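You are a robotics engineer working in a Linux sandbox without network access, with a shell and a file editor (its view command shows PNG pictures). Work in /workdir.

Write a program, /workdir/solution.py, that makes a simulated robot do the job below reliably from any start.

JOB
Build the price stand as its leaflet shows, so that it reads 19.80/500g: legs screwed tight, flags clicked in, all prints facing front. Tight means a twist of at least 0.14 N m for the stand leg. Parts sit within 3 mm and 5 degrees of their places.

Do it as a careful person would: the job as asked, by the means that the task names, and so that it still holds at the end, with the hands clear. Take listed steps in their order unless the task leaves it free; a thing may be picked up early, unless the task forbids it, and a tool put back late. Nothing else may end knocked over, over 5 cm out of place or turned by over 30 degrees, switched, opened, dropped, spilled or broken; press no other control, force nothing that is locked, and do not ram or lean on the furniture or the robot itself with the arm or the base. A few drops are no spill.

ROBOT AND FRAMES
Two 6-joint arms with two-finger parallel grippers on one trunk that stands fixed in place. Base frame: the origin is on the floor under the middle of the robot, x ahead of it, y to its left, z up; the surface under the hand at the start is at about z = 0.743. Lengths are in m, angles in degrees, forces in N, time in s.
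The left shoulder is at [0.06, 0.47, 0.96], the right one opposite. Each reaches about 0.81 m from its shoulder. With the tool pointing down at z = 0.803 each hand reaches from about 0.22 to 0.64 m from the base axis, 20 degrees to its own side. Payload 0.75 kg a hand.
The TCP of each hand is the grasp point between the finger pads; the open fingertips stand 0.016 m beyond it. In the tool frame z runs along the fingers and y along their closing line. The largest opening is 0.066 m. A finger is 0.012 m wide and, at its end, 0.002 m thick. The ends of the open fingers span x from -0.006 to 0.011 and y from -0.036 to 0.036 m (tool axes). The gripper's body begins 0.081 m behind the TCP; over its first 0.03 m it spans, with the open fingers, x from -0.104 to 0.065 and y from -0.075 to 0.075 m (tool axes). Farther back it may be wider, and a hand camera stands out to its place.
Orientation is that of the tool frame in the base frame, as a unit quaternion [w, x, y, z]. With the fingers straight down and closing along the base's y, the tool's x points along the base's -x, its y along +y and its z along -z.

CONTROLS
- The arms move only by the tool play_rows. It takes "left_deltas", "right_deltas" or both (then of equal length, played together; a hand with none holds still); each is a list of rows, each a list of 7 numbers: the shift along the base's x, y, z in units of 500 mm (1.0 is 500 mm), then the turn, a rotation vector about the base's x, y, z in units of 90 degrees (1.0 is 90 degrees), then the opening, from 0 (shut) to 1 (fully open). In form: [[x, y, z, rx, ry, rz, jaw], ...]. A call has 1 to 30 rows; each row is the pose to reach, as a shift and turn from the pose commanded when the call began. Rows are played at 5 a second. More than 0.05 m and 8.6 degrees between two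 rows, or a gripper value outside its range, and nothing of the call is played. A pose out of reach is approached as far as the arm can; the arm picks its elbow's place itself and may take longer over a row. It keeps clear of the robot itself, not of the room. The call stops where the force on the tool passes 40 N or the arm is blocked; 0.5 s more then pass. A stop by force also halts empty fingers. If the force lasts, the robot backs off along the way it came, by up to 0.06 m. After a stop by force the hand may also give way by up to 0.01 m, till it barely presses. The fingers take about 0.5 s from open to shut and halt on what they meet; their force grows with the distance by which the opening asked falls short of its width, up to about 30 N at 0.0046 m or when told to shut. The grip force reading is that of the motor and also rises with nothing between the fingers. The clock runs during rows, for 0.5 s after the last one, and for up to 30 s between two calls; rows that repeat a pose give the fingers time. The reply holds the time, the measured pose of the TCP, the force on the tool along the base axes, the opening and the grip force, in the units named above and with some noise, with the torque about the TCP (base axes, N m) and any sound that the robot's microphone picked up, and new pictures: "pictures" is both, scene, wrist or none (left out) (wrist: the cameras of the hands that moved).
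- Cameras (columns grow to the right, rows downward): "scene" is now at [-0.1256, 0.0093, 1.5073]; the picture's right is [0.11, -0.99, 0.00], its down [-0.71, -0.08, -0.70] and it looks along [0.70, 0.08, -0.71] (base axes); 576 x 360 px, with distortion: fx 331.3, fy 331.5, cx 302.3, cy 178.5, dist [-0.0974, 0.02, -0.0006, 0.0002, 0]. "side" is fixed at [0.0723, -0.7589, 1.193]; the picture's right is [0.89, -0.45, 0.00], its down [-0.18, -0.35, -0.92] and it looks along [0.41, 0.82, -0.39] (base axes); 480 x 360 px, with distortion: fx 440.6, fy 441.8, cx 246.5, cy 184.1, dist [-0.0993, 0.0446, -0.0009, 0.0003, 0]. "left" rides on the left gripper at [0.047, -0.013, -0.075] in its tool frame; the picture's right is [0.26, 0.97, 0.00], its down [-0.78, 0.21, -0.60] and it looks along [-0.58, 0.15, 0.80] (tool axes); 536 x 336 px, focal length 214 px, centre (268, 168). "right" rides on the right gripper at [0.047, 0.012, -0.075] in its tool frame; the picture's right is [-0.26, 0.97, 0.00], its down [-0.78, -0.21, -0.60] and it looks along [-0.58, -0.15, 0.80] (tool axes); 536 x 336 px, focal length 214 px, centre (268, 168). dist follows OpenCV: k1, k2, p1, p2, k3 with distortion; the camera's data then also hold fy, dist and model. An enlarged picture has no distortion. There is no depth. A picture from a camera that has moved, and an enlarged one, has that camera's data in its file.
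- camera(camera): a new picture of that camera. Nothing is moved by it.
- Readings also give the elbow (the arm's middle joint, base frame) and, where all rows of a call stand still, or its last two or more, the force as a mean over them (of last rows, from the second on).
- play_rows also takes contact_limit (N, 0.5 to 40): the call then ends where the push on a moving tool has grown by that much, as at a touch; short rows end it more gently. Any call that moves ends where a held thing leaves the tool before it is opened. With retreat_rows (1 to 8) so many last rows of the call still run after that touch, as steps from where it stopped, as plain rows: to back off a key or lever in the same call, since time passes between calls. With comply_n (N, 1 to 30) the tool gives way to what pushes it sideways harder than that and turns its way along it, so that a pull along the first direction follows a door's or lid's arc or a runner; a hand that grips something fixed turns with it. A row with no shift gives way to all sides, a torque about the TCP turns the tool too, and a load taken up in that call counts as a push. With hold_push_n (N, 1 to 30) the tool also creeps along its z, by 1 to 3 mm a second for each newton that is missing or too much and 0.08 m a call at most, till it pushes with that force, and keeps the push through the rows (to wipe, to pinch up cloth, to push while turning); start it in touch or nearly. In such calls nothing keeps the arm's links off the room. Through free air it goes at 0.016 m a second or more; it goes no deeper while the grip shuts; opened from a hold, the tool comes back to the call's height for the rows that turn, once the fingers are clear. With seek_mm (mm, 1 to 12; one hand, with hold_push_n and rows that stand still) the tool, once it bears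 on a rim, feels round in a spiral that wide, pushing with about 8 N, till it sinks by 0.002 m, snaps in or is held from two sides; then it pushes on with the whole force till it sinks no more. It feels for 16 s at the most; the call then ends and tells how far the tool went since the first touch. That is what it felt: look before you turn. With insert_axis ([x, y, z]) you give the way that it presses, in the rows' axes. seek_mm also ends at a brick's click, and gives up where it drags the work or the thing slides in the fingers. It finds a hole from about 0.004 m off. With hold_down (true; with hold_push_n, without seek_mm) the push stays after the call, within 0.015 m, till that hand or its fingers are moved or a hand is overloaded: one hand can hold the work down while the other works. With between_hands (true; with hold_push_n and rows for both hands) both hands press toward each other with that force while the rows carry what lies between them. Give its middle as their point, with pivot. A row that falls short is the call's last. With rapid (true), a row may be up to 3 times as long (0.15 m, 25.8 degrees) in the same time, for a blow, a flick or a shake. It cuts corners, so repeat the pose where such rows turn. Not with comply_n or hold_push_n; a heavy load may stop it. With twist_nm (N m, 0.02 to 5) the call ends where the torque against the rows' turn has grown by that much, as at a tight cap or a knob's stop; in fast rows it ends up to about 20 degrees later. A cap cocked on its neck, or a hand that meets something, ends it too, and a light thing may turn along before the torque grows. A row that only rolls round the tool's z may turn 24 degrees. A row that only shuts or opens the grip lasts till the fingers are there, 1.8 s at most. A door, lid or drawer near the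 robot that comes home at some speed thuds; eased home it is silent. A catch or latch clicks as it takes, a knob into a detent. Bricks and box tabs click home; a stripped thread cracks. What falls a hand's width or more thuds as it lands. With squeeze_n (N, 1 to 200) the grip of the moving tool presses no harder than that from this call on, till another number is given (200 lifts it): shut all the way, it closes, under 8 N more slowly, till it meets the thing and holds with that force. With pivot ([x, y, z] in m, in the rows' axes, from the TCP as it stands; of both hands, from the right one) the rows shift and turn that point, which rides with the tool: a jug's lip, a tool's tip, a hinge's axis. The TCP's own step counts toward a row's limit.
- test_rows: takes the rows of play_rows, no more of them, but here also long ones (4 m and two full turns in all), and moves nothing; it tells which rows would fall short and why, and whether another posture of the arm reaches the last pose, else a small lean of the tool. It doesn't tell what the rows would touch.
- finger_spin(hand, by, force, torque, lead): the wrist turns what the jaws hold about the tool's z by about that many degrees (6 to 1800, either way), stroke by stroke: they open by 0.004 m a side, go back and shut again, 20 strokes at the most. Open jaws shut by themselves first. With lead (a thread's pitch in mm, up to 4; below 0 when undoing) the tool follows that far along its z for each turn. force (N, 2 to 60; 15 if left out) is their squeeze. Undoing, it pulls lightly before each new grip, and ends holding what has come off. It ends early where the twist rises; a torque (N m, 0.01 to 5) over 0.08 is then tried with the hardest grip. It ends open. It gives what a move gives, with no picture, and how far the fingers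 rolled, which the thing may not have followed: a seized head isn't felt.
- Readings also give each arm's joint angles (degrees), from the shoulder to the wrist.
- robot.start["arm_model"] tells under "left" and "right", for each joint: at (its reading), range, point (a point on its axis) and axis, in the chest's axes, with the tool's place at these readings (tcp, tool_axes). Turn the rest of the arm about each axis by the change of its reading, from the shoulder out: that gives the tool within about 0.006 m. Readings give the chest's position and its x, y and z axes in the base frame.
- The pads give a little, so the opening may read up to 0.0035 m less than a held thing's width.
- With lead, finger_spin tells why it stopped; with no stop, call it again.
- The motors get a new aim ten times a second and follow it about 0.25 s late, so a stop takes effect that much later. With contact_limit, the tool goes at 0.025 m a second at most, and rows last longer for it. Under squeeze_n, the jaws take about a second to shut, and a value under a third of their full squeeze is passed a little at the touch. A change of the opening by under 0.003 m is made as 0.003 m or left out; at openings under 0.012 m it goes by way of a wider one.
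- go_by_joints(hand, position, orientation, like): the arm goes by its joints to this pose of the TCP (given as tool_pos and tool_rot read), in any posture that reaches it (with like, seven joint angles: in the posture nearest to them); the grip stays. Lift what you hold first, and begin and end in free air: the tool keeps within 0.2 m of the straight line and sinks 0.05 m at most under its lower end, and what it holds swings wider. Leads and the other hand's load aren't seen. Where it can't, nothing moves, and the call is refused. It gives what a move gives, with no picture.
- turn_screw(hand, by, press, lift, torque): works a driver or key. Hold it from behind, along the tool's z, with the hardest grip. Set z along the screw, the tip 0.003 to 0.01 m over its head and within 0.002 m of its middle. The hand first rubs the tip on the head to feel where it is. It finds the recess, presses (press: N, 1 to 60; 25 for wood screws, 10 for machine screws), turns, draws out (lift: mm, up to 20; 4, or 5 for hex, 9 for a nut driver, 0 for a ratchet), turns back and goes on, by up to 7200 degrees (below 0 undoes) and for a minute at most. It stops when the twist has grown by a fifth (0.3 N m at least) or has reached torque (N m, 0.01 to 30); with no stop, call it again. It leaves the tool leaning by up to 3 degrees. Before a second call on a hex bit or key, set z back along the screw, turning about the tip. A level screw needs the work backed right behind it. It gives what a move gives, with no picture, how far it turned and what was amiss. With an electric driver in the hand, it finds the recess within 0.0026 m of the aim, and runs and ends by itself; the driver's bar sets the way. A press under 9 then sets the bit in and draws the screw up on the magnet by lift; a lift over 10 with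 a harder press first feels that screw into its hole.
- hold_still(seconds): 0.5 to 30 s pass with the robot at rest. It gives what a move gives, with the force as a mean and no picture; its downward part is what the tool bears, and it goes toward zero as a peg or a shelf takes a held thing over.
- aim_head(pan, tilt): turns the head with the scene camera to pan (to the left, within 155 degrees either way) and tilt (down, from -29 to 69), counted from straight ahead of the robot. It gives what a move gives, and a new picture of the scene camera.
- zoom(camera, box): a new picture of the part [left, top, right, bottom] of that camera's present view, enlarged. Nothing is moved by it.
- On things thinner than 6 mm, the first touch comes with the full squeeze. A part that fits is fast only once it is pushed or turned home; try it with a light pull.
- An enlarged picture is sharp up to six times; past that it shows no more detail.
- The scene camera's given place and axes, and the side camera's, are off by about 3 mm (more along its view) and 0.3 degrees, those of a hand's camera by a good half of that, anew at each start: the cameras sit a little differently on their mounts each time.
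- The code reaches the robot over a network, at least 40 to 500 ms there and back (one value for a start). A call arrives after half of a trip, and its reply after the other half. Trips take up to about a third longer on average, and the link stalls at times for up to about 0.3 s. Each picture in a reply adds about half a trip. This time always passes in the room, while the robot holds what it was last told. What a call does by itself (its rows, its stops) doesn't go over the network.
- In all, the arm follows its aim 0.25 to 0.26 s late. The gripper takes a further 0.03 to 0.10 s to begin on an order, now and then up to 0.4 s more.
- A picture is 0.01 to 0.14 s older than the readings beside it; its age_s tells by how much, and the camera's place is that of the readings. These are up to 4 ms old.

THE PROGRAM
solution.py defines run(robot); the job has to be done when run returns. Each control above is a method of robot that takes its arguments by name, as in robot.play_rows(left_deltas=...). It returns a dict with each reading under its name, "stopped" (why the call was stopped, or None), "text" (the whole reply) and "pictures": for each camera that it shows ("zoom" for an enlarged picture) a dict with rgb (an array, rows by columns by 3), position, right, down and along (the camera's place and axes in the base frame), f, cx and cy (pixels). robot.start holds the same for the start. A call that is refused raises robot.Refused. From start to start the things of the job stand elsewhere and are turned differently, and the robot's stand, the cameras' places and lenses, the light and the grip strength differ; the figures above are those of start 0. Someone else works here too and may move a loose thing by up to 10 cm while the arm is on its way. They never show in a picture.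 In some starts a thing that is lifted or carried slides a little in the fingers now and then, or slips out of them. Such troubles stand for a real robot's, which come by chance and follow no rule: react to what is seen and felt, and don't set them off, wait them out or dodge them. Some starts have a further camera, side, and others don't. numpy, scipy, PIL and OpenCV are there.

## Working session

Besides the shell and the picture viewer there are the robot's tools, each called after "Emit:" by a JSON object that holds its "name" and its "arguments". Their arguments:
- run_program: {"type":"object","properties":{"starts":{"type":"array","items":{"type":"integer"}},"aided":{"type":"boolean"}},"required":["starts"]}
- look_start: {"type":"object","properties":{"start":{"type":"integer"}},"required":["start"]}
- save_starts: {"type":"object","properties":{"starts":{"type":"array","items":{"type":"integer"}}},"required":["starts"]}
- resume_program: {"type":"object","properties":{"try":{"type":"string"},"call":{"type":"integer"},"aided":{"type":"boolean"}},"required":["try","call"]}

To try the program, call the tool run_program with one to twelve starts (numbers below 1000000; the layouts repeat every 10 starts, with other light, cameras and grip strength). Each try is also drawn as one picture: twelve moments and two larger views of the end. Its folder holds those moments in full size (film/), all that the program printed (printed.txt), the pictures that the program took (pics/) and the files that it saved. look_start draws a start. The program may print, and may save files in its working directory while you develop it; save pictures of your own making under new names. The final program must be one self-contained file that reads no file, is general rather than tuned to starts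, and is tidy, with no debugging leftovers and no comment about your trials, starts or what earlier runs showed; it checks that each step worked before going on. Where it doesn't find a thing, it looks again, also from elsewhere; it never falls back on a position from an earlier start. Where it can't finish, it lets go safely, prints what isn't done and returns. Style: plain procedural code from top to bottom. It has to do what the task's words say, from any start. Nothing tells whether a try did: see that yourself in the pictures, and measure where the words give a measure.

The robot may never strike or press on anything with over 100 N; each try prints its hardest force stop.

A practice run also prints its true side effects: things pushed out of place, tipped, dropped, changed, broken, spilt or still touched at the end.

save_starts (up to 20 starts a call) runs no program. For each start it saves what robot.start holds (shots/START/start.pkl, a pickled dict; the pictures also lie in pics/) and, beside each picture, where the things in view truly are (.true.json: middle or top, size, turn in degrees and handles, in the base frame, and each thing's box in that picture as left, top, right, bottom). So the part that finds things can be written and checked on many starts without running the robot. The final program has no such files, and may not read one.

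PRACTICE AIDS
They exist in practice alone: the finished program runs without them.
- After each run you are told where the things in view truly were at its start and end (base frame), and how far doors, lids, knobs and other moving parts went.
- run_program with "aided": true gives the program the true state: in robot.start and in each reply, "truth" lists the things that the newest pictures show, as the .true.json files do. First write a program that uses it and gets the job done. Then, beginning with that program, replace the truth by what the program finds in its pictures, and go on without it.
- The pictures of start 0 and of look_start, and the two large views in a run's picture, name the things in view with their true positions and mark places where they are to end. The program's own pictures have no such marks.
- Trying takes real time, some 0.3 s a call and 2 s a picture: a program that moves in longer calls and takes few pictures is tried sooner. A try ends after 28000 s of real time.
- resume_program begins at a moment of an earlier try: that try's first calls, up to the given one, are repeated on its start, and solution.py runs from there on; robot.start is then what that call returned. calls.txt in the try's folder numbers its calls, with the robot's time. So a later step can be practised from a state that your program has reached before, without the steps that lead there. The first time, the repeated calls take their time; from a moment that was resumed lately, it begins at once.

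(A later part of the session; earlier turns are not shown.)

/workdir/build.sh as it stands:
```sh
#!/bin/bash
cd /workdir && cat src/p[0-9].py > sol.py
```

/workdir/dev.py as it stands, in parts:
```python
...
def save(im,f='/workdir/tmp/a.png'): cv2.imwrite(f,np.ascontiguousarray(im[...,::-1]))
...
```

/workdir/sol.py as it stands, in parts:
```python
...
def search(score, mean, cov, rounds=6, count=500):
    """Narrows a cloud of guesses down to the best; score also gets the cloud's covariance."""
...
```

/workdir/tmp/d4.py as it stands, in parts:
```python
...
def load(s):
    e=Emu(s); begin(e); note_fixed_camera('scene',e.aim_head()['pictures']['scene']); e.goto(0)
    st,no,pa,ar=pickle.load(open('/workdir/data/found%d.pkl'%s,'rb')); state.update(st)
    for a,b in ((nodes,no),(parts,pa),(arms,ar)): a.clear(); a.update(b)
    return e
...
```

```bash
cd /workdir && ./build.sh && cmp sol.py solution.py && echo same && wc -l solution.py && ls runs | tail -12 && df -h /workdir | tail -1
```

```text
same
2686 solution.py
027_start148
028_start144
028_start145
028_start149
028_start150
028_start153
028_start156
028_start158
028_start168
029_start153
030_start153
031_start168
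/dev/vda        252G   15G   67G  19% /
```

Emit:
{"name": "run_program", "arguments": {"starts": [147,151,152,154,155,157,159,160]}}

```text
start 147: the program ran to its end; ended at 1307 s after 883 calls; force stops 0; side effects: none; picture: runs/032_start147/film.png
truly, at the start (base frame, m): tile rail middle [0.561, -0.051, 0.769], turned -91.0 degrees; yuan tile middle [0.475, -0.328, 0.771], turned 34.0 degrees; number one tile middle [0.612, 0.135, 0.78], turned 32.0 degrees; number nine tile middle [0.348, -0.069, 0.779], turned 88.0 degrees; point tile middle [0.621, -0.265, 0.781], turned -90.0 degrees; number eight tile middle [0.5, 0.132, 0.779], turned -10.0 degrees; number zero tile middle [0.588, -0.337, 0.771], turned 17.0 degrees; weight tile middle [0.505, 0.185, 0.78], turned -90.0 degrees; red name card middle [0.645, -0.04, 0.815], turned -90.0 degrees; stand leg middle [0.393, 0.122, 0.762], turned 94.0 degrees; stand leg middle [0.405, -0.195, 0.783], turned -90.0 degrees; orange star flag middle [0.38, 0.02, 0.833], turned -90.0 degrees; green round flag middle [0.38, -0.1, 0.831], turned -90.0 degrees; number three tile middle [0.447, 0.185, 0.78], turned -90.0 degrees; number five tile middle [0.389, -0.265, 0.78], turned -90.0 degrees; stand foot middle [0.48, -0.04, 0.763], turned -90.0 degrees
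truly, at the end (base frame, m): tile rail middle [0.478, -0.038, 0.83], turned -90.0 degrees; yuan tile middle [0.469, 0.064, 0.861], turned -90.0 degrees; number one tile middle [0.469, 0.029, 0.861], turned -90.0 degrees; number nine tile middle [0.469, -0.004, 0.861], turned -90.0 degrees; point tile middle [0.469, -0.031, 0.861], turned -91.0 degrees; number eight tile middle [0.469, -0.058, 0.861], turned -90.0 degrees; number zero tile middle [0.469, -0.092, 0.861], turned -90.0 degrees; weight tile middle [0.469, -0.133, 0.861], turned -90.0 degrees; red name card middle [0.489, -0.038, 0.895], turned -90.0 degrees; stand leg middle [0.478, 0.042, 0.795], turned 131.0 degrees; stand leg middle [0.479, -0.118, 0.795], turned 34.0 degrees; orange star flag middle [0.478, 0.098, 0.913], turned -91.0 degrees; green round flag middle [0.478, -0.174, 0.912], turned -90.0 degrees; clear divider middle [0.44, -0.41, 0.79], turned 0.0 degrees; clear divider middle [0.44, -0.448, 0.79], turned 0.0 degrees; clear divider middle [0.44, -0.486, 0.79], turned 0.0 degrees
The price stand is built.

start 151: the program ran to its end; ended at 1580 s after 1031 calls; force stops 1, the hardest at 40 N; side effects: none; picture: runs/032_start151/film.png
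truly, at the start (base frame, m): tile rail middle [0.535, -0.01, 0.768], turned -90.0 degrees; yuan tile middle [0.414, -0.189, 0.779], turned 123.0 degrees; number one tile middle [0.659, 0.212, 0.748], turned -84.0 degrees; number nine tile middle [0.527, -0.188, 0.779], turned -118.0 degrees; point tile middle [0.571, -0.235, 0.78], turned -90.0 degrees; number eight tile middle [0.471, 0.266, 0.771], turned -22.0 degrees; number zero tile middle [0.308, -0.139, 0.779], turned -67.0 degrees; weight tile middle [0.455, 0.215, 0.78], turned -90.0 degrees; red name card middle [0.595, -0.01, 0.814], turned -90.0 degrees; stand leg middle [0.359, 0.123, 0.762], turned -84.0 degrees; stand leg middle [0.369, -0.157, 0.762], turned -70.0 degrees; orange star flag middle [0.33, 0.05, 0.832], turned -90.0 degrees; green round flag middle [0.33, -0.07, 0.831], turned -90.0 degrees; clear divider middle [0.39, -0.36, 0.79], turned 0.0 degrees; clear divider middle [0.39, -0.398, 0.79], turned 0.0 degrees; number five tile middle [0.339, -0.235, 0.78], turned -90.0 degrees
truly, at the end (base frame, m): tile rail middle [0.43, -0.01, 0.83], turned -90.0 degrees; yuan tile middle [0.421, 0.092, 0.861], turned -90.0 degrees; number one tile middle [0.421, 0.058, 0.861], turned -90.0 degrees; number nine tile middle [0.421, 0.024, 0.861], turned -90.0 degrees; point tile middle [0.421, -0.003, 0.861], turned -90.0 degrees; number eight tile middle [0.421, -0.03, 0.861], turned -90.0 degrees; number zero tile middle [0.422, -0.064, 0.861], turned -90.0 degrees; weight tile middle [0.421, -0.105, 0.861], turned -90.0 degrees; red name card middle [0.441, -0.01, 0.895], turned -90.0 degrees; stand leg middle [0.431, 0.07, 0.795], turned 47.0 degrees; stand leg middle [0.431, -0.09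, 0.795], turned -81.0 degrees; orange star flag middle [0.43, 0.126, 0.913], turned -90.0 degrees; green round flag middle [0.431, -0.146, 0.911], turned -91.0 degrees; clear divider middle [0.39, -0.436, 0.79], turned 0.0 degrees; clear divider middle [0.39, -0.398, 0.79], turned 0.0 degrees; clear divider middle [0.39, -0.474, 0.79], turned 0.0 degrees
The price stand is built.

start 152: the program ran to its end; ended at 1283 s after 923 calls; force stops 0; side effects: none; picture: runs/032_start152/film.png
truly, at the start (base frame, m): tile rail middle [0.535, 0.04, 0.768], turned -90.0 degrees; yuan tile middle [0.403, -0.245, 0.771], turned 63.0 degrees; number one tile middle [0.583, 0.203, 0.779], turned -119.0 degrees; number nine tile middle [0.417, -0.125, 0.779], turned -20.0 degrees; point tile middle [0.571, -0.185, 0.78], turned -90.0 degrees; number eight tile middle [0.279, -0.034, 0.768], turned 90.0 degrees; number zero tile middle [0.473, -0.24, 0.771], turned -164.0 degrees; weight tile middle [0.455, 0.265, 0.78], turned -90.0 degrees; red name card middle [0.595, 0.04, 0.814], turned -90.0 degrees; stand leg middle [0.329, 0.177, 0.762], turned -153.0 degrees; stand leg middle [0.344, -0.127, 0.762], turned -84.0 degrees; orange star flag middle [0.33, 0.1, 0.832], turned -90.0 degrees; green round flag middle [0.33, -0.02, 0.831], turned -90.0 degrees; number five tile middle [0.339, -0.185, 0.78], turned -90.0 degrees; number three tile middle [0.397, 0.265, 0.78], turned -90.0 degrees; stand foot middle [0.43, 0.04, 0.763], turned -90.0 degrees
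truly, at the end (base frame, m): tile rail middle [0.429, 0.039, 0.83], turned -91.0 degrees; yuan tile middle [0.422, 0.141, 0.861], turned -90.0 degrees; number one tile middle [0.422, 0.107, 0.861], turned -91.0 degrees; number nine tile middle [0.421, 0.074, 0.861], turned -91.0 degrees; point tile middle [0.421, 0.047, 0.861], turned -91.0 degrees; number eight tile middle [0.42, 0.019, 0.861], turned -91.0 degrees; number zero tile middle [0.42, -0.015, 0.861], turned -91.0 degrees; weight tile middle [0.419, -0.056, 0.861], turned -91.0 degrees; red name card middle [0.44, 0.039, 0.895], turned -91.0 degrees; stand leg middle [0.431, 0.119, 0.795], turned 38.0 degrees; stand leg middle [0.429, -0.041, 0.795], turned -99.0 degrees; orange star flag middle [0.431, 0.175, 0.913], turned -90.0 degrees; green round flag middle [0.427, -0.097, 0.911], turned -91.0 degrees; clear divider middle [0.39, -0.424, 0.79], turned 0.0 degrees; clear divider middle [0.39, -0.386, 0.79], turned 0.0 degrees; purple price tag middle [0.335, -0.5, 0.768], turned -90.0 degrees
The price stand is built.

start 154: the program ran to its end; ended at 1389 s after 998 calls; force stops 0; side effects: none; picture: runs/032_start154/film.png
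truly, at the start (base frame, m): tile rail middle [0.535, 0.09, 0.768], turned -90.0 degrees; yuan tile middle [0.446, -0.072, 0.779], turned 141.0 degrees; number one tile middle [0.486, 0.245, 0.779], turned 69.0 degrees; number nine tile middle [0.603, -0.225, 0.761], turned -165.0 degrees; point tile middle [0.571, -0.135, 0.78], turned -90.0 degrees; number eight tile middle [0.371, 0.37, 0.771], turned -50.0 degrees; number zero tile middle [0.376, -0.051, 0.779], turned -173.0 degrees; weight tile middle [0.455, 0.315, 0.78], turned -90.0 degrees; red name card middle [0.595, 0.09, 0.814], turned -90.0 degrees; stand leg middle [0.355, 0.245, 0.782], turned -90.0 degrees; stand leg middle [0.373, -0.084, 0.763], turned -20.0 degrees; orange star flag middle [0.33, 0.15, 0.832], turned -90.0 degrees; green round flag middle [0.33, 0.03, 0.831], turned -90.0 degrees; number five tile middle [0.339, -0.135, 0.78], turned -90.0 degrees; clear divider middle [0.39, -0.26, 0.79], turned 0.0 degrees; clear divider middle [0.39, -0.298, 0.79], turned 0.0 degrees
truly, at the end (base frame, m): tile rail middle [0.429, 0.09, 0.83], turned -91.0 degrees; yuan tile middle [0.422, 0.192, 0.861], turned -91.0 degrees; number one tile middle [0.421, 0.158, 0.861], turned -91.0 degrees; number nine tile middle [0.421, 0.124, 0.861], turned -91.0 degrees; point tile middle [0.42, 0.097, 0.861], turned -91.0 degrees; number eight tile middle [0.42, 0.07, 0.861], turned -91.0 degrees; number zero tile middle [0.419, 0.036, 0.861], turned -91.0 degrees; weight tile middle [0.418, -0.005, 0.861], turned -91.0 degrees; red name card middle [0.44, 0.089, 0.895], turned -91.0 degrees; stand leg middle [0.43, 0.17, 0.795], turned -9.0 degrees; stand leg middle [0.428, 0.01, 0.795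], turned -85.0 degrees; orange star flag middle [0.432, 0.226, 0.913], turned -91.0 degrees; green round flag middle [0.427, -0.046, 0.911], turned -91.0 degrees; purple price tag middle [0.335, -0.45, 0.768], turned -90.0 degrees; clear divider middle [0.39, -0.374, 0.79], turned 0.0 degrees; clear divider middle [0.39, -0.336, 0.79], turned 0.0 degrees
The price stand is built.

start 155: the program ran to its end; ended at 1324 s after 982 calls; force stops 0; side effects: none; picture: runs/032_start155/film.png
truly, at the start (base frame, m): tile rail middle [0.535, -0.11, 0.768], turned -90.0 degrees; yuan tile middle [0.504, -0.387, 0.771], turned -22.0 degrees; number one tile middle [0.578, 0.021, 0.779], turned 71.0 degrees; number nine tile middle [0.4, -0.419, 0.76], turned 14.0 degrees; point tile middle [0.571, -0.335, 0.78], turned -90.0 degrees; number eight tile middle [0.434, 0.053, 0.779], turned -72.0 degrees; number zero tile middle [0.431, -0.256, 0.779], turned 119.0 degrees; weight tile middle [0.455, 0.115, 0.78], turned -90.0 degrees; red name card middle [0.595, -0.11, 0.814], turned -90.0 degrees; stand leg middle [0.353, 0.032, 0.762], turned 161.0 degrees; stand leg middle [0.355, -0.265, 0.782], turned -90.0 degrees; orange star flag middle [0.33, -0.05, 0.832], turned -90.0 degrees; green round flag middle [0.33, -0.17, 0.831], turned -90.0 degrees; number five tile middle [0.339, -0.335, 0.78], turned -90.0 degrees; number three tile middle [0.397, 0.115, 0.78], turned -90.0 degrees; clear divider middle [0.39, -0.46, 0.79], turned 0.0 degrees
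truly, at the end (base frame, m): tile rail middle [0.427, -0.112, 0.83], turned -89.0 degrees; yuan tile middle [0.416, -0.01, 0.861], turned -89.0 degrees; number one tile middle [0.416, -0.044, 0.861], turned -89.0 degrees; number nine tile middle [0.417, -0.078, 0.861], turned -89.0 degrees; point tile middle [0.417, -0.105, 0.861], turned -89.0 degrees; number eight tile middle [0.418, -0.131, 0.861], turned -89.0 degrees; number zero tile middle [0.419, -0.165, 0.861], turned -89.0 degrees; weight tile middle [0.42, -0.206, 0.861], turned -89.0 degrees; red name card middle [0.438, -0.111, 0.895], turned -89.0 degrees; stand leg middle [0.425, -0.031, 0.795], turned -62.0 degrees; stand leg middle [0.429, -0.191, 0.795], turned 25.0 degrees; orange star flag middle [0.424, 0.024, 0.913], turned -89.0 degrees; green round flag middle [0.43, -0.248, 0.911], turned -89.0 degrees; clear divider middle [0.39, -0.46, 0.79], turned 0.0 degrees; number five tile middle [0.339, -0.335, 0.78], turned -90.0 degrees; clear divider middle [0.39, -0.498, 0.79], turned 0.0 degrees
The price stand is built.

start 157: the program ran to its end; ended at 1316 s after 891 calls; force stops 0; side effects: none; picture: runs/032_start157/film.png
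truly, at the start (base frame, m): tile rail middle [0.561, -0.051, 0.769], turned -91.0 degrees; yuan tile middle [0.475, -0.328, 0.771], turned 34.0 degrees; number one tile middle [0.612, 0.135, 0.78], turned 32.0 degrees; number nine tile middle [0.348, -0.069, 0.779], turned 88.0 degrees; point tile middle [0.621, -0.265, 0.781], turned -90.0 degrees; number eight tile middle [0.5, 0.132, 0.779], turned -10.0 degrees; number zero tile middle [0.588, -0.336, 0.771], turned 17.0 degrees; weight tile middle [0.505, 0.185, 0.78], turned -90.0 degrees; red name card middle [0.645, -0.04, 0.815], turned -90.0 degrees; stand leg middle [0.393, 0.122, 0.762], turned 94.0 degrees; stand leg middle [0.405, -0.195, 0.783], turned -90.0 degrees; orange star flag middle [0.38, 0.02, 0.833], turned -90.0 degrees; green round flag middle [0.38, -0.1, 0.831], turned -90.0 degrees; number three tile middle [0.447, 0.185, 0.78], turned -90.0 degrees; stand foot middle [0.48, -0.04, 0.763], turned -90.0 degrees; number five tile middle [0.389, -0.265, 0.78], turned -90.0 degrees
truly, at the end (base frame, m): tile rail middle [0.479, -0.04, 0.83], turned -90.0 degrees; yuan tile middle [0.47, 0.062, 0.861], turned -90.0 degrees; number one tile middle [0.47, 0.028, 0.861], turned -90.0 degrees; number nine tile middle [0.47, -0.006, 0.861], turned -90.0 degrees; point tile middle [0.47, -0.033, 0.861], turned -90.0 degrees; number eight tile middle [0.47, -0.06, 0.861], turned -90.0 degrees; number zero tile middle [0.469, -0.094, 0.861], turned -91.0 degrees; weight tile middle [0.469, -0.135, 0.861], turned -90.0 degrees; red name card middle [0.49, -0.04, 0.895], turned -90.0 degrees; stand leg middle [0.48, 0.04, 0.795], turned 112.0 degrees; stand leg middle [0.478, -0.12,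 0.795], turned 124.0 degrees; orange star flag middle [0.48, 0.096, 0.913], turned -91.0 degrees; green round flag middle [0.478, -0.176, 0.911], turned -91.0 degrees; clear divider middle [0.44, -0.448, 0.79], turned 0.0 degrees; clear divider middle [0.44, -0.41, 0.79], turned 0.0 degrees; clear divider middle [0.44, -0.486, 0.79], turned 0.0 degrees
The price stand is built.

start 159: the program ran to its end; ended at 1319 s after 938 calls; force stops 0; side effects: none; picture: runs/032_start159/film.png
truly, at the start (base frame, m): tile rail middle [0.535, 0.09, 0.768], turned -90.0 degrees; yuan tile middle [0.307, -0.115, 0.779], turned 69.0 degrees; number one tile middle [0.455, 0.262, 0.779], turned 42.0 degrees; number nine tile middle [0.298, -0.036, 0.779], turned 128.0 degrees; point tile middle [0.571, -0.135, 0.78], turned -90.0 degrees; number eight tile middle [0.535, 0.269, 0.779], turned 121.0 degrees; number zero tile middle [0.302, -0.159, 0.779], turned -99.0 degrees; weight tile middle [0.455, 0.315, 0.78], turned -90.0 degrees; red name card middle [0.595, 0.09, 0.814], turned -90.0 degrees; stand leg middle [0.354, 0.252, 0.762], turned -87.0 degrees; stand leg middle [0.378, -0.076, 0.764], turned 22.0 degrees; orange star flag middle [0.33, 0.15, 0.832], turned -90.0 degrees; green round flag middle [0.33, 0.03, 0.831], turned -90.0 degrees; number five tile middle [0.339, -0.135, 0.78], turned -90.0 degrees; clear divider middle [0.39, -0.26, 0.79], turned 0.0 degrees; clear divider middle [0.39, -0.298, 0.79], turned 0.0 degrees
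truly, at the end (base frame, m): tile rail middle [0.429, 0.091, 0.83], turned -92.0 degrees; yuan tile middle [0.422, 0.192, 0.861], turned -91.0 degrees; number one tile middle [0.421, 0.158, 0.861], turned -92.0 degrees; number nine tile middle [0.42, 0.125, 0.861], turned -92.0 degrees; point tile middle [0.42, 0.097, 0.861], turned -91.0 degrees; number eight tile middle [0.419, 0.071, 0.861], turned -92.0 degrees; number zero tile middle [0.418, 0.037, 0.861], turned -92.0 degrees; weight tile middle [0.417, -0.004, 0.861], turned -92.0 degrees; red name card middle [0.44, 0.09, 0.895], turned -92.0 degrees; stand leg middle [0.431, 0.171, 0.795], turned 137.0 degrees; stand leg middle [0.426, 0.011, 0.795], turned -123.0 degrees; orange star flag middle [0.432, 0.227, 0.913], turned -92.0 degrees; green round flag middle [0.425, -0.045, 0.911], turned -92.0 degrees; purple price tag middle [0.335, -0.45, 0.768], turned -90.0 degrees; clear divider middle [0.39, -0.374, 0.79], turned 0.0 degrees; clear divider middle [0.39, -0.336, 0.79], turned 0.0 degrees
The price stand is built.

start 160: the program ran to its end; ended at 1707 s after 977 calls; force stops 0; side effects: none; picture: runs/032_start160/film.png
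truly, at the start (base frame, m): tile rail middle [0.535, -0.01, 0.768], turned -90.0 degrees; yuan tile middle [0.656, -0.183, 0.748], turned -71.0 degrees; number one tile middle [0.309, -0.016, 0.779], turned 176.0 degrees; number nine tile middle [0.382, -0.298, 0.771], turned -136.0 degrees; point tile middle [0.571, -0.235, 0.78], turned -90.0 degrees; number eight tile middle [0.599, 0.136, 0.779], turned -174.0 degrees; number zero tile middle [0.625, -0.064, 0.771], turned -108.0 degrees; weight tile middle [0.455, 0.215, 0.78], turned -90.0 degrees; red name card middle [0.595, -0.01, 0.814], turned -90.0 degrees; stand leg middle [0.354, 0.127, 0.762], turned -173.0 degrees; stand leg middle [0.355, -0.165, 0.782], turned -90.0 degrees; orange star flag middle [0.33, 0.05, 0.832], turned -90.0 degrees; green round flag middle [0.33, -0.07, 0.831], turned -90.0 degrees; clear divider middle [0.39, -0.36, 0.79], turned 0.0 degrees; number five tile middle [0.339, -0.235, 0.78], turned -90.0 degrees; clear divider middle [0.39, -0.398, 0.79], turned 0.0 degrees
truly, at the end (base frame, m): tile rail middle [0.43, -0.008, 0.83], turned -90.0 degrees; yuan tile middle [0.42, 0.094, 0.861], turned -90.0 degrees; number one tile middle [0.42, 0.059, 0.861], turned -90.0 degrees; number nine tile middle [0.421, 0.025, 0.861], turned -90.0 degrees; point tile middle [0.421, -0.002, 0.861], turned -90.0 degrees; number eight tile middle [0.421, -0.028, 0.861], turned -90.0 degrees; number zero tile middle [0.421, -0.063, 0.861], turned -90.0 degrees; weight tile middle [0.422, -0.103, 0.861], turned -90.0 degrees; red name card middle [0.441, -0.008, 0.895], turned -90.0 degrees; stand leg middle [0.43, 0.071, 0.795], turned 86.0 degrees; stand leg middle [0.431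, -0.089, 0.795], turned 33.0 degrees; orange star flag middle [0.429, 0.128, 0.913], turned -90.0 degrees; green round flag middle [0.431, -0.144, 0.911], turned -90.0 degrees; clear divider middle [0.39, -0.436, 0.79], turned 0.0 degrees; clear divider middle [0.39, -0.398, 0.79], turned 0.0 degrees; clear divider middle [0.39, -0.474, 0.79], turned 0.0 degrees
The price stand is built.
```

```bash
cd /workdir && cp solution.py tmp/solution_run032.py && ls runs/032_start151 && cat runs/032_start151/printed.txt && grep -n -i "force\|stop" runs/032_start151/calls.txt | head
```

```text
calls.txt
film
film.png
pics
printed.txt
solution.py
The price stand is built.
```

View /workdir/runs/032_start151/film.png

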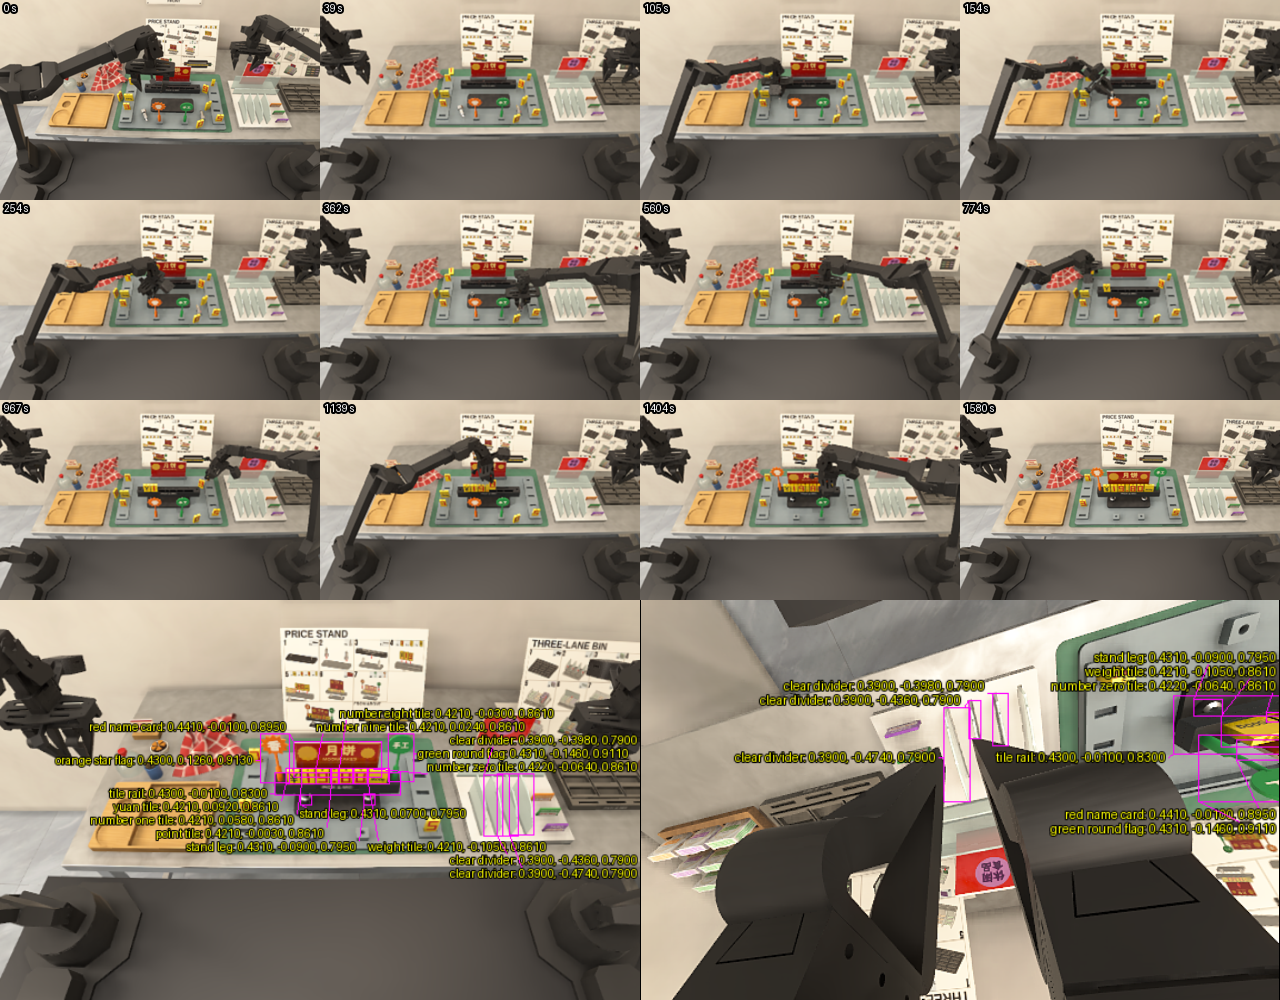

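```bash
cd /workdir && head -5 runs/032_start151/calls.txt && tail -30 runs/032_start151/calls.txt && ls runs/032_start151/pics | tail -12 && ls runs/032_start151/film
```

```text
1 1.0 s go_by_joints
2 2.3 s play_rows
3 2.6 s zoom
4 3.7 s go_by_joints
5 5.1 s play_rows
1002 1547.0 s hold_still
1003 1547.2 s zoom
1004 1549.3 s play_rows
1005 1550.7 s play_rows
1006 1552.4 s hold_still
1007 1553.8 s play_rows
1008 1555.5 s hold_still
1009 1555.8 s zoom
1010 1558.0 s play_rows
1011 1559.8 s play_rows
1012 1561.5 s hold_still
1013 1562.9 s play_rows
1014 1564.7 s hold_still
1015 1564.9 s zoom
1016 1566.8 s play_rows
1017 1569.5 s play_rows
1018 1569.8 s zoom
1019 1574.5 s play_rows
1020 1574.7 s zoom
1021 1575.1 s zoom
1022 1575.6 s zoom
1023 1576.1 s zoom
1024 1576.6 s zoom
1025 1577.1 s zoom
1026 1577.7 s zoom
1027 1578.2 s zoom
1028 1578.6 s zoom
1029 1579.2 s zoom
1030 1579.6 s zoom
1031 1580.2 s zoom
988_zoom.json
988_zoom.png
992_zoom.json
992_zoom.png
993_zoom.json
993_zoom.png
996_zoom.json
996_zoom.png
997_zoom.json
997_zoom.png
998_zoom.json
998_zoom.png
00_0s.png
01_39s.png
02_105s.png
03_154s.png
04_254s.png
05_362s.png
06_560s.png
07_774s.png
08_967s.png
09_1139s.png
10_1404s.png
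11_1580s.png
```

```bash
cd /workdir && cat src/p7.py
```

```text
# ---------------------------------------------------------------------------- the job
# Each item has the part it goes on, its pose there, and how deep it sinks below the rim.

PLACES = {
    "left leg": ("foot", pose((0, STUD_Y, FOOT_TOP + 5.5)), 6.5),
    "right leg": ("foot", pose((0, -STUD_Y, FOOT_TOP + 5.5)), 6.5),
    "rail": ("foot", up(FOOT_TOP + LEG_SHOULDER), LEG_TOP - LEG_SHOULDER),
    **{tile: ("rail", pose((POCKET_X, y, RAIL_TOP - POCKET_DEPTH + 28)), POCKET_DEPTH)
       for tile, (y, _) in POCKETS.items()},
    "card": ("rail", pose((SLOT_X, 0, RAIL_TOP - SLOT_DEPTH)), SLOT_DEPTH),
    "star": ("rail", pose((0, HOLE_Y, RAIL_TOP + 2)), PIN_LENGTH - 2),
    "round": ("rail", pose((0, -HOLE_Y, RAIL_TOP + 2)), PIN_LENGTH - 2),
}


def goal_of(item):
    """Where an item is to end, also while the rail is not yet on its legs."""
    parent, place, _ = PLACES[item]
    on_legs = parent == "foot" or parent_of("rail") == "foot"
    return (where(parent) if on_legs else goal_of("rail")) @ place


def part_for(item):
    """The name of the part that is to become an item of the stand; None if it is missing."""
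    if not known("foot") or not known("rail"):
        return None
    if item in TILES:
        return tile_named(item)
    if not item.endswith("leg"):
        return item if known(item) else None
    legs = [name for name in parts if parts[name]["kind"] == "leg" and known(name)]
    stud = goal_of(item)[:3, 3]
    away = {name: np.linalg.norm(middle(name) - stud) for name in legs}
    legs = [name for name in legs if parent_of(name) != "foot" or away[name] < 60]
    return min(legs, key=lambda name: (not held(name), away[name]), default=None)


def is_seated(item):
    name = part_for(item)
    if name is None or held(name):
        return False
    error = inv(goal_of(item)) @ where(name)
    if item.endswith("leg"):
        return np.hypot(*error[:2, 3]) < 3 and error[2, 3] < 3.5 and error[2, 2] > np.cos(9 * DEG)
    loose = {"star": 2.5, "round": 2.5, "card": 1.25}.get(item, 1)
    return np.linalg.norm(error[:3, 3]) < 2.7 * loose and angle(error) < 4.5 * loose * DEG


def lacks_rail(item):
    return PLACES[item][0] == "rail" and not is_seated("rail")


def carry_out(name, step, item=None):
    """Takes a part, or puts the held part where the plan says."""
    if not held(name):
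        return take(name, step, lambda: item is None or part_for(item) == name)
    if step["final"]:
        return put(name, *PLACES[item])
    return put(name, "board", step["target"], HOLDER_DEPTH.get(name, 0))


def set_aside(name, keep_free):
    """Sets a part down where it is out of the way and handy for later."""
    items = [item for item in PLACES if part_for(item) == name]
    goal = goal_of(items[0]) if items else where(name)
    for _ in range(6):
        step = known(name) and not state["search"] and plan(name, goal, keep_free=keep_free)
        if not step:
            return False
        was_held = held(name)
        if carry_out(name, step) and was_held:
            return True
    return False


def room_round(T, kind, margin):
    ends = apply(T, SHAPES[kind]["corners"])
    return placed_boxes(np.eye(4), np.c_[ends.min(0) - margin, ends.max(0) + margin].reshape(1, 6))


def free_hands(but=None):
    """Sets down whatever the hands hold, except one part."""
    for hand in HANDS:
        name = arms[hand]["held"]
        if name and name != but and holds(name):
            set_aside(name, placed_boxes(np.eye(4), SURROUNDINGS))
            if held(name):
                put_back(name)


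def in_the_way(name, goal):
    """Yields each loose part whose absence would let a part get to its goal, with the first step
    then. The nearest come first, and last those that are in the way together with others."""
    def distance(other):
        outline = apply(where(other), OUTLINES[parts[other]["kind"]][:, :3])
        return np.linalg.norm(outline[:, None] - (middle(name), goal[:3, 3]), axis=2).min()

    needed = {part_for(item) for item in PLACES if not is_seated(item)} - {None, name}
    others = sorted(needed, key=distance)
    step = plan(name, goal, others)
    if step is None:
        return
    for other in others:
        alone = plan(name, goal, [other])
        if alone:
            yield other, alone
    for other in sorted(others[::-1], key=lambda other: other not in HOLDER_DEPTH):
        fewer = [each for each in others if each != other]
        also = plan(name, goal, fewer)
        if also:
            others, step = fewer, also
    for other in others:
        yield other, step


def clear_way(name, item):
    """Moves a loose part that keeps the hands from an item or from its place. The card and the
    flags cannot be set down, so one hand holds them up while the other moves the item out."""
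    goal = goal_of(item)
    for other, step in in_the_way(name, goal):
        if other not in HOLDER_DEPTH:
            moved = set_aside(other, [box for T in (where(name), step["target"], goal)
                                      for box in room_round(T, parts[name]["kind"], 35)])
        else:
            keep_free = room_round(where(other), other, 20)
            arms[step["hand"]]["held"] = name
            lift = plan(other, where(other))
            arms[step["hand"]]["held"] = None
            moved = (bool(lift) and carry_out(other, lift) and park(lift["hand"])
                     and set_aside(name, keep_free))
        if moved or state["search"] or any(map(held, parts)):
            return moved
    return False


def clear_rail_room():
    """Moves the tiles that the hands could no longer reach once the rail is on."""
    room = [(-22, 22, -153, 153, -FOOT_TOP - LEG_SHOULDER, RAIL_TOP),
            (-16, -3, -120, 120, RAIL_TOP, 76)]
    rail = placed_boxes(goal_of("rail"), np.array(room, float))
    for tile in POCKETS:
        name = part_for(tile)
        if name:
            boxes = obstacles([name, "rail"])
            now, later = (first_grasps(name, boxes + more)[1].min() for more in ([], rail))
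            if later > now + 2.5:
                set_aside(name, rail)


def fit(item):
    """Brings an item to its place, step by step, looking again whenever something is amiss.
    Where no way is found, things are moved aside, and after that the margins are narrowed."""
    setbacks, knocks = 0, state["knocks"]
    for _ in range(30):
        if state["search"] or part_for(item) is None:
            survey()
        name = part_for(item)
        if is_seated(item) or setbacks > 3 or state["knocks"] > knocks + 4 or lacks_rail(item):
            break
        state["daring"] = setbacks >= 1
        free_hands(but=name)
        if state["search"] or (held(name) and not holds(name)):
            continue
        step = name and plan(name, goal_of(item))
        if step:
            carry_out(name, step, item)
        elif held(name):
            put_back(name)
            setbacks += 0.5
        else:
            setbacks += 0.4 if name and clear_way(name, item) else 1
    state["daring"] = False
    return is_seated(item)


def get_ready(robot):
    """Learns how the cameras sit, finds the board and then all the parts."""
    begin(robot)
    ahead = np.array([450.0, 0, 750])
    add_node("base", "board", pose(-ahead))
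    state["lens"]["scene"], state["search"] = robot.start["pictures"]["scene"], False
    for hand in HANDS:
        set_jaw(hand, FULL_OPENING)
        calibrate_mount(hand)
    for hand in HANDS:
        park(hand)
    shifts = (0, 0, 0), (0, 250, 0), (0, -250, 0), (150, 0, 0)
    if not any(find_board(ahead + shift) for shift in shifts):
        return False
    survey(least=2)
    return True


def fit_leg(item):
    return any(fit(item) and screw(part_for(item), PLACES[item][1][1, 3]) for _ in range(4))


def fit_on_stand(item):
    if not is_seated(item) and fit(item) and item == "card":
        stand_card_upright()
    return is_seated(item)


def look_over_stand():
    """Takes the hands away, looks at each part on the rail, and marks those that are gone."""
    for hand in HANDS:
        park(hand)
    all_in_place()
    for name in [name for name in parts if parent_of(name) == "rail"]:
        region = round_about(middle(name), shape_of(name)["radius"] + 12)
        if look("scene", region, 5, name).get(name, 1) < 0.5:
            lose(name)


def build():
    """Does the leaflet's steps in their order, and goes over them again till the stand is right.
    Returns what is not done."""
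    items = list(PLACES)
    for k, item in enumerate(items[:2]):
        if not fit_leg(item):
            return items[k:]
    clear_rail_room()
    clicked = False
    for _ in range(5):
        failed = next((item for item in items[2:] if not fit_on_stand(item)), None)
        if failed:
            left = [item for item in items[2:] if lacks_rail(item) or not is_seated(item)]
            if lacks_rail(failed):
                continue
            break
        clicked = clicked or click_flags()
        upright = stand_card_upright()
        look_over_stand()
        checks = {item: is_seated(item) for item in items[2:]}
        checks["clicking the flags in"] = clicked
        checks["standing the card upright"] = (upright and checks["card"]
                                               and abs(card_lean()) < MOST_LEAN)
        left = [step for step, done in checks.items() if not done]
        if not left:
            break
    return left


def run(robot):
    left = ["everything, as the work board was not found"]
    try:
        if get_ready(robot):
            left = build()
    except robot.Refused as refusal:
        left = [f"the rest of the job, as the robot refused a move ({refusal})"]
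    free_hands()
    for hand in HANDS:
        park(hand)
    print("Not done: " + ", ".join(left) if left else "The price stand is built.")
```

```bash
cd /workdir && cat > tmp/endview.py <<'EOF'
import sys,glob,re,json
from PIL import Image, ImageDraw
import numpy as np
runs=sys.argv[2:]
tiles=[]
for r in runs:
    fs=sorted(glob.glob(f'runs/{r}/pics/*_zoom.png'),key=lambda f:int(re.search(r'/(\d+)_zoom',f).group(1)))
    # last 12 zooms
    best=None
    for f in fs[-13:]:
        j=json.load(open(f[:-4]+'.json'))
        fl=j.get('f') or j.get('fx')
        if best is None or fl<best[0]: best=(fl,f)
    im=Image.open(best[1]).convert('RGB')
    im=im.resize((480,int(480*im.height/im.width)))
    ImageDraw.Draw(im).text((4,4),r+' '+best[1].split('/')[-1],fill=(0,0,255))
    tiles.append(im)
h=max(t.height for t in tiles); cols=3
out=Image.new('RGB',(480*cols,h*((len(tiles)+cols-1)//cols)))
for i,t in enumerate(tiles): out.paste(t,(480*(i%cols),h*(i//cols)))
out.save(sys.argv[1])
EOF
python3 tmp/endview.py tmp/end032.png $(ls runs | grep ^032)
```

```text
(no output)
```

View /workdir/tmp/end032.png

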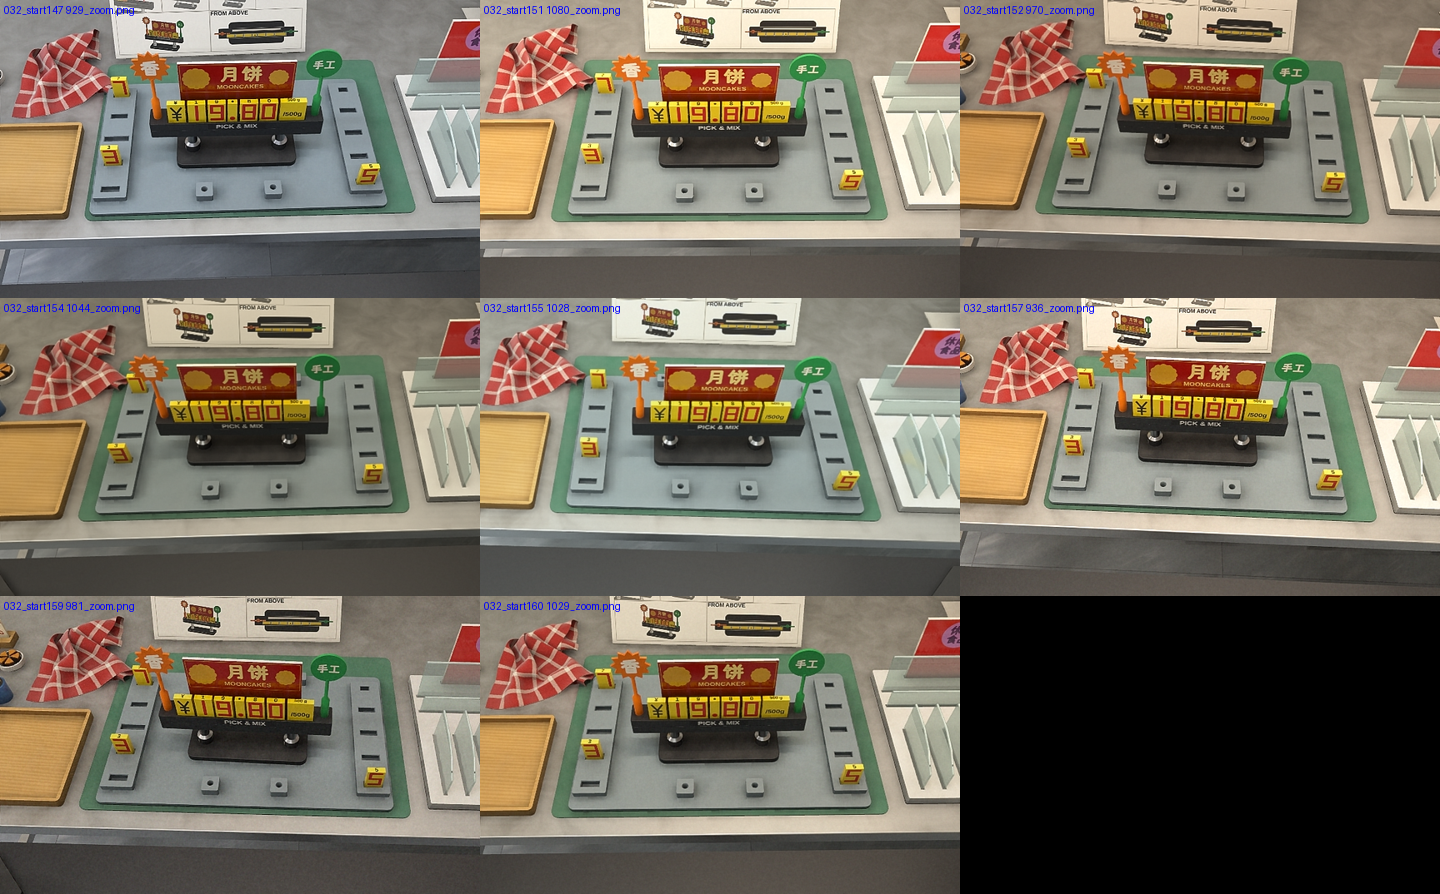

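```bash
cd /workdir && cat tmp/full.py && cp tmp/full.py solution.py
```

```text
import sys; sys.path.insert(0,'/workdir')
from dev import *
import traceback
def run(robot):
    hooks(); rec=Rec(robot); orig=sol.begin
    def begin(r): orig(r); state['progress']=progress
    sol.begin=begin
    ready=sol.get_ready
    def get_ready(r):
        ok=ready(r); progress('ready',ok); return ok
    sol.get_ready=get_ready
    try: sol.run(rec)
    except Exception: log(traceback.format_exc()); print(traceback.format_exc()[-600:]); checkpoint('crash')
    dump_parts()
```

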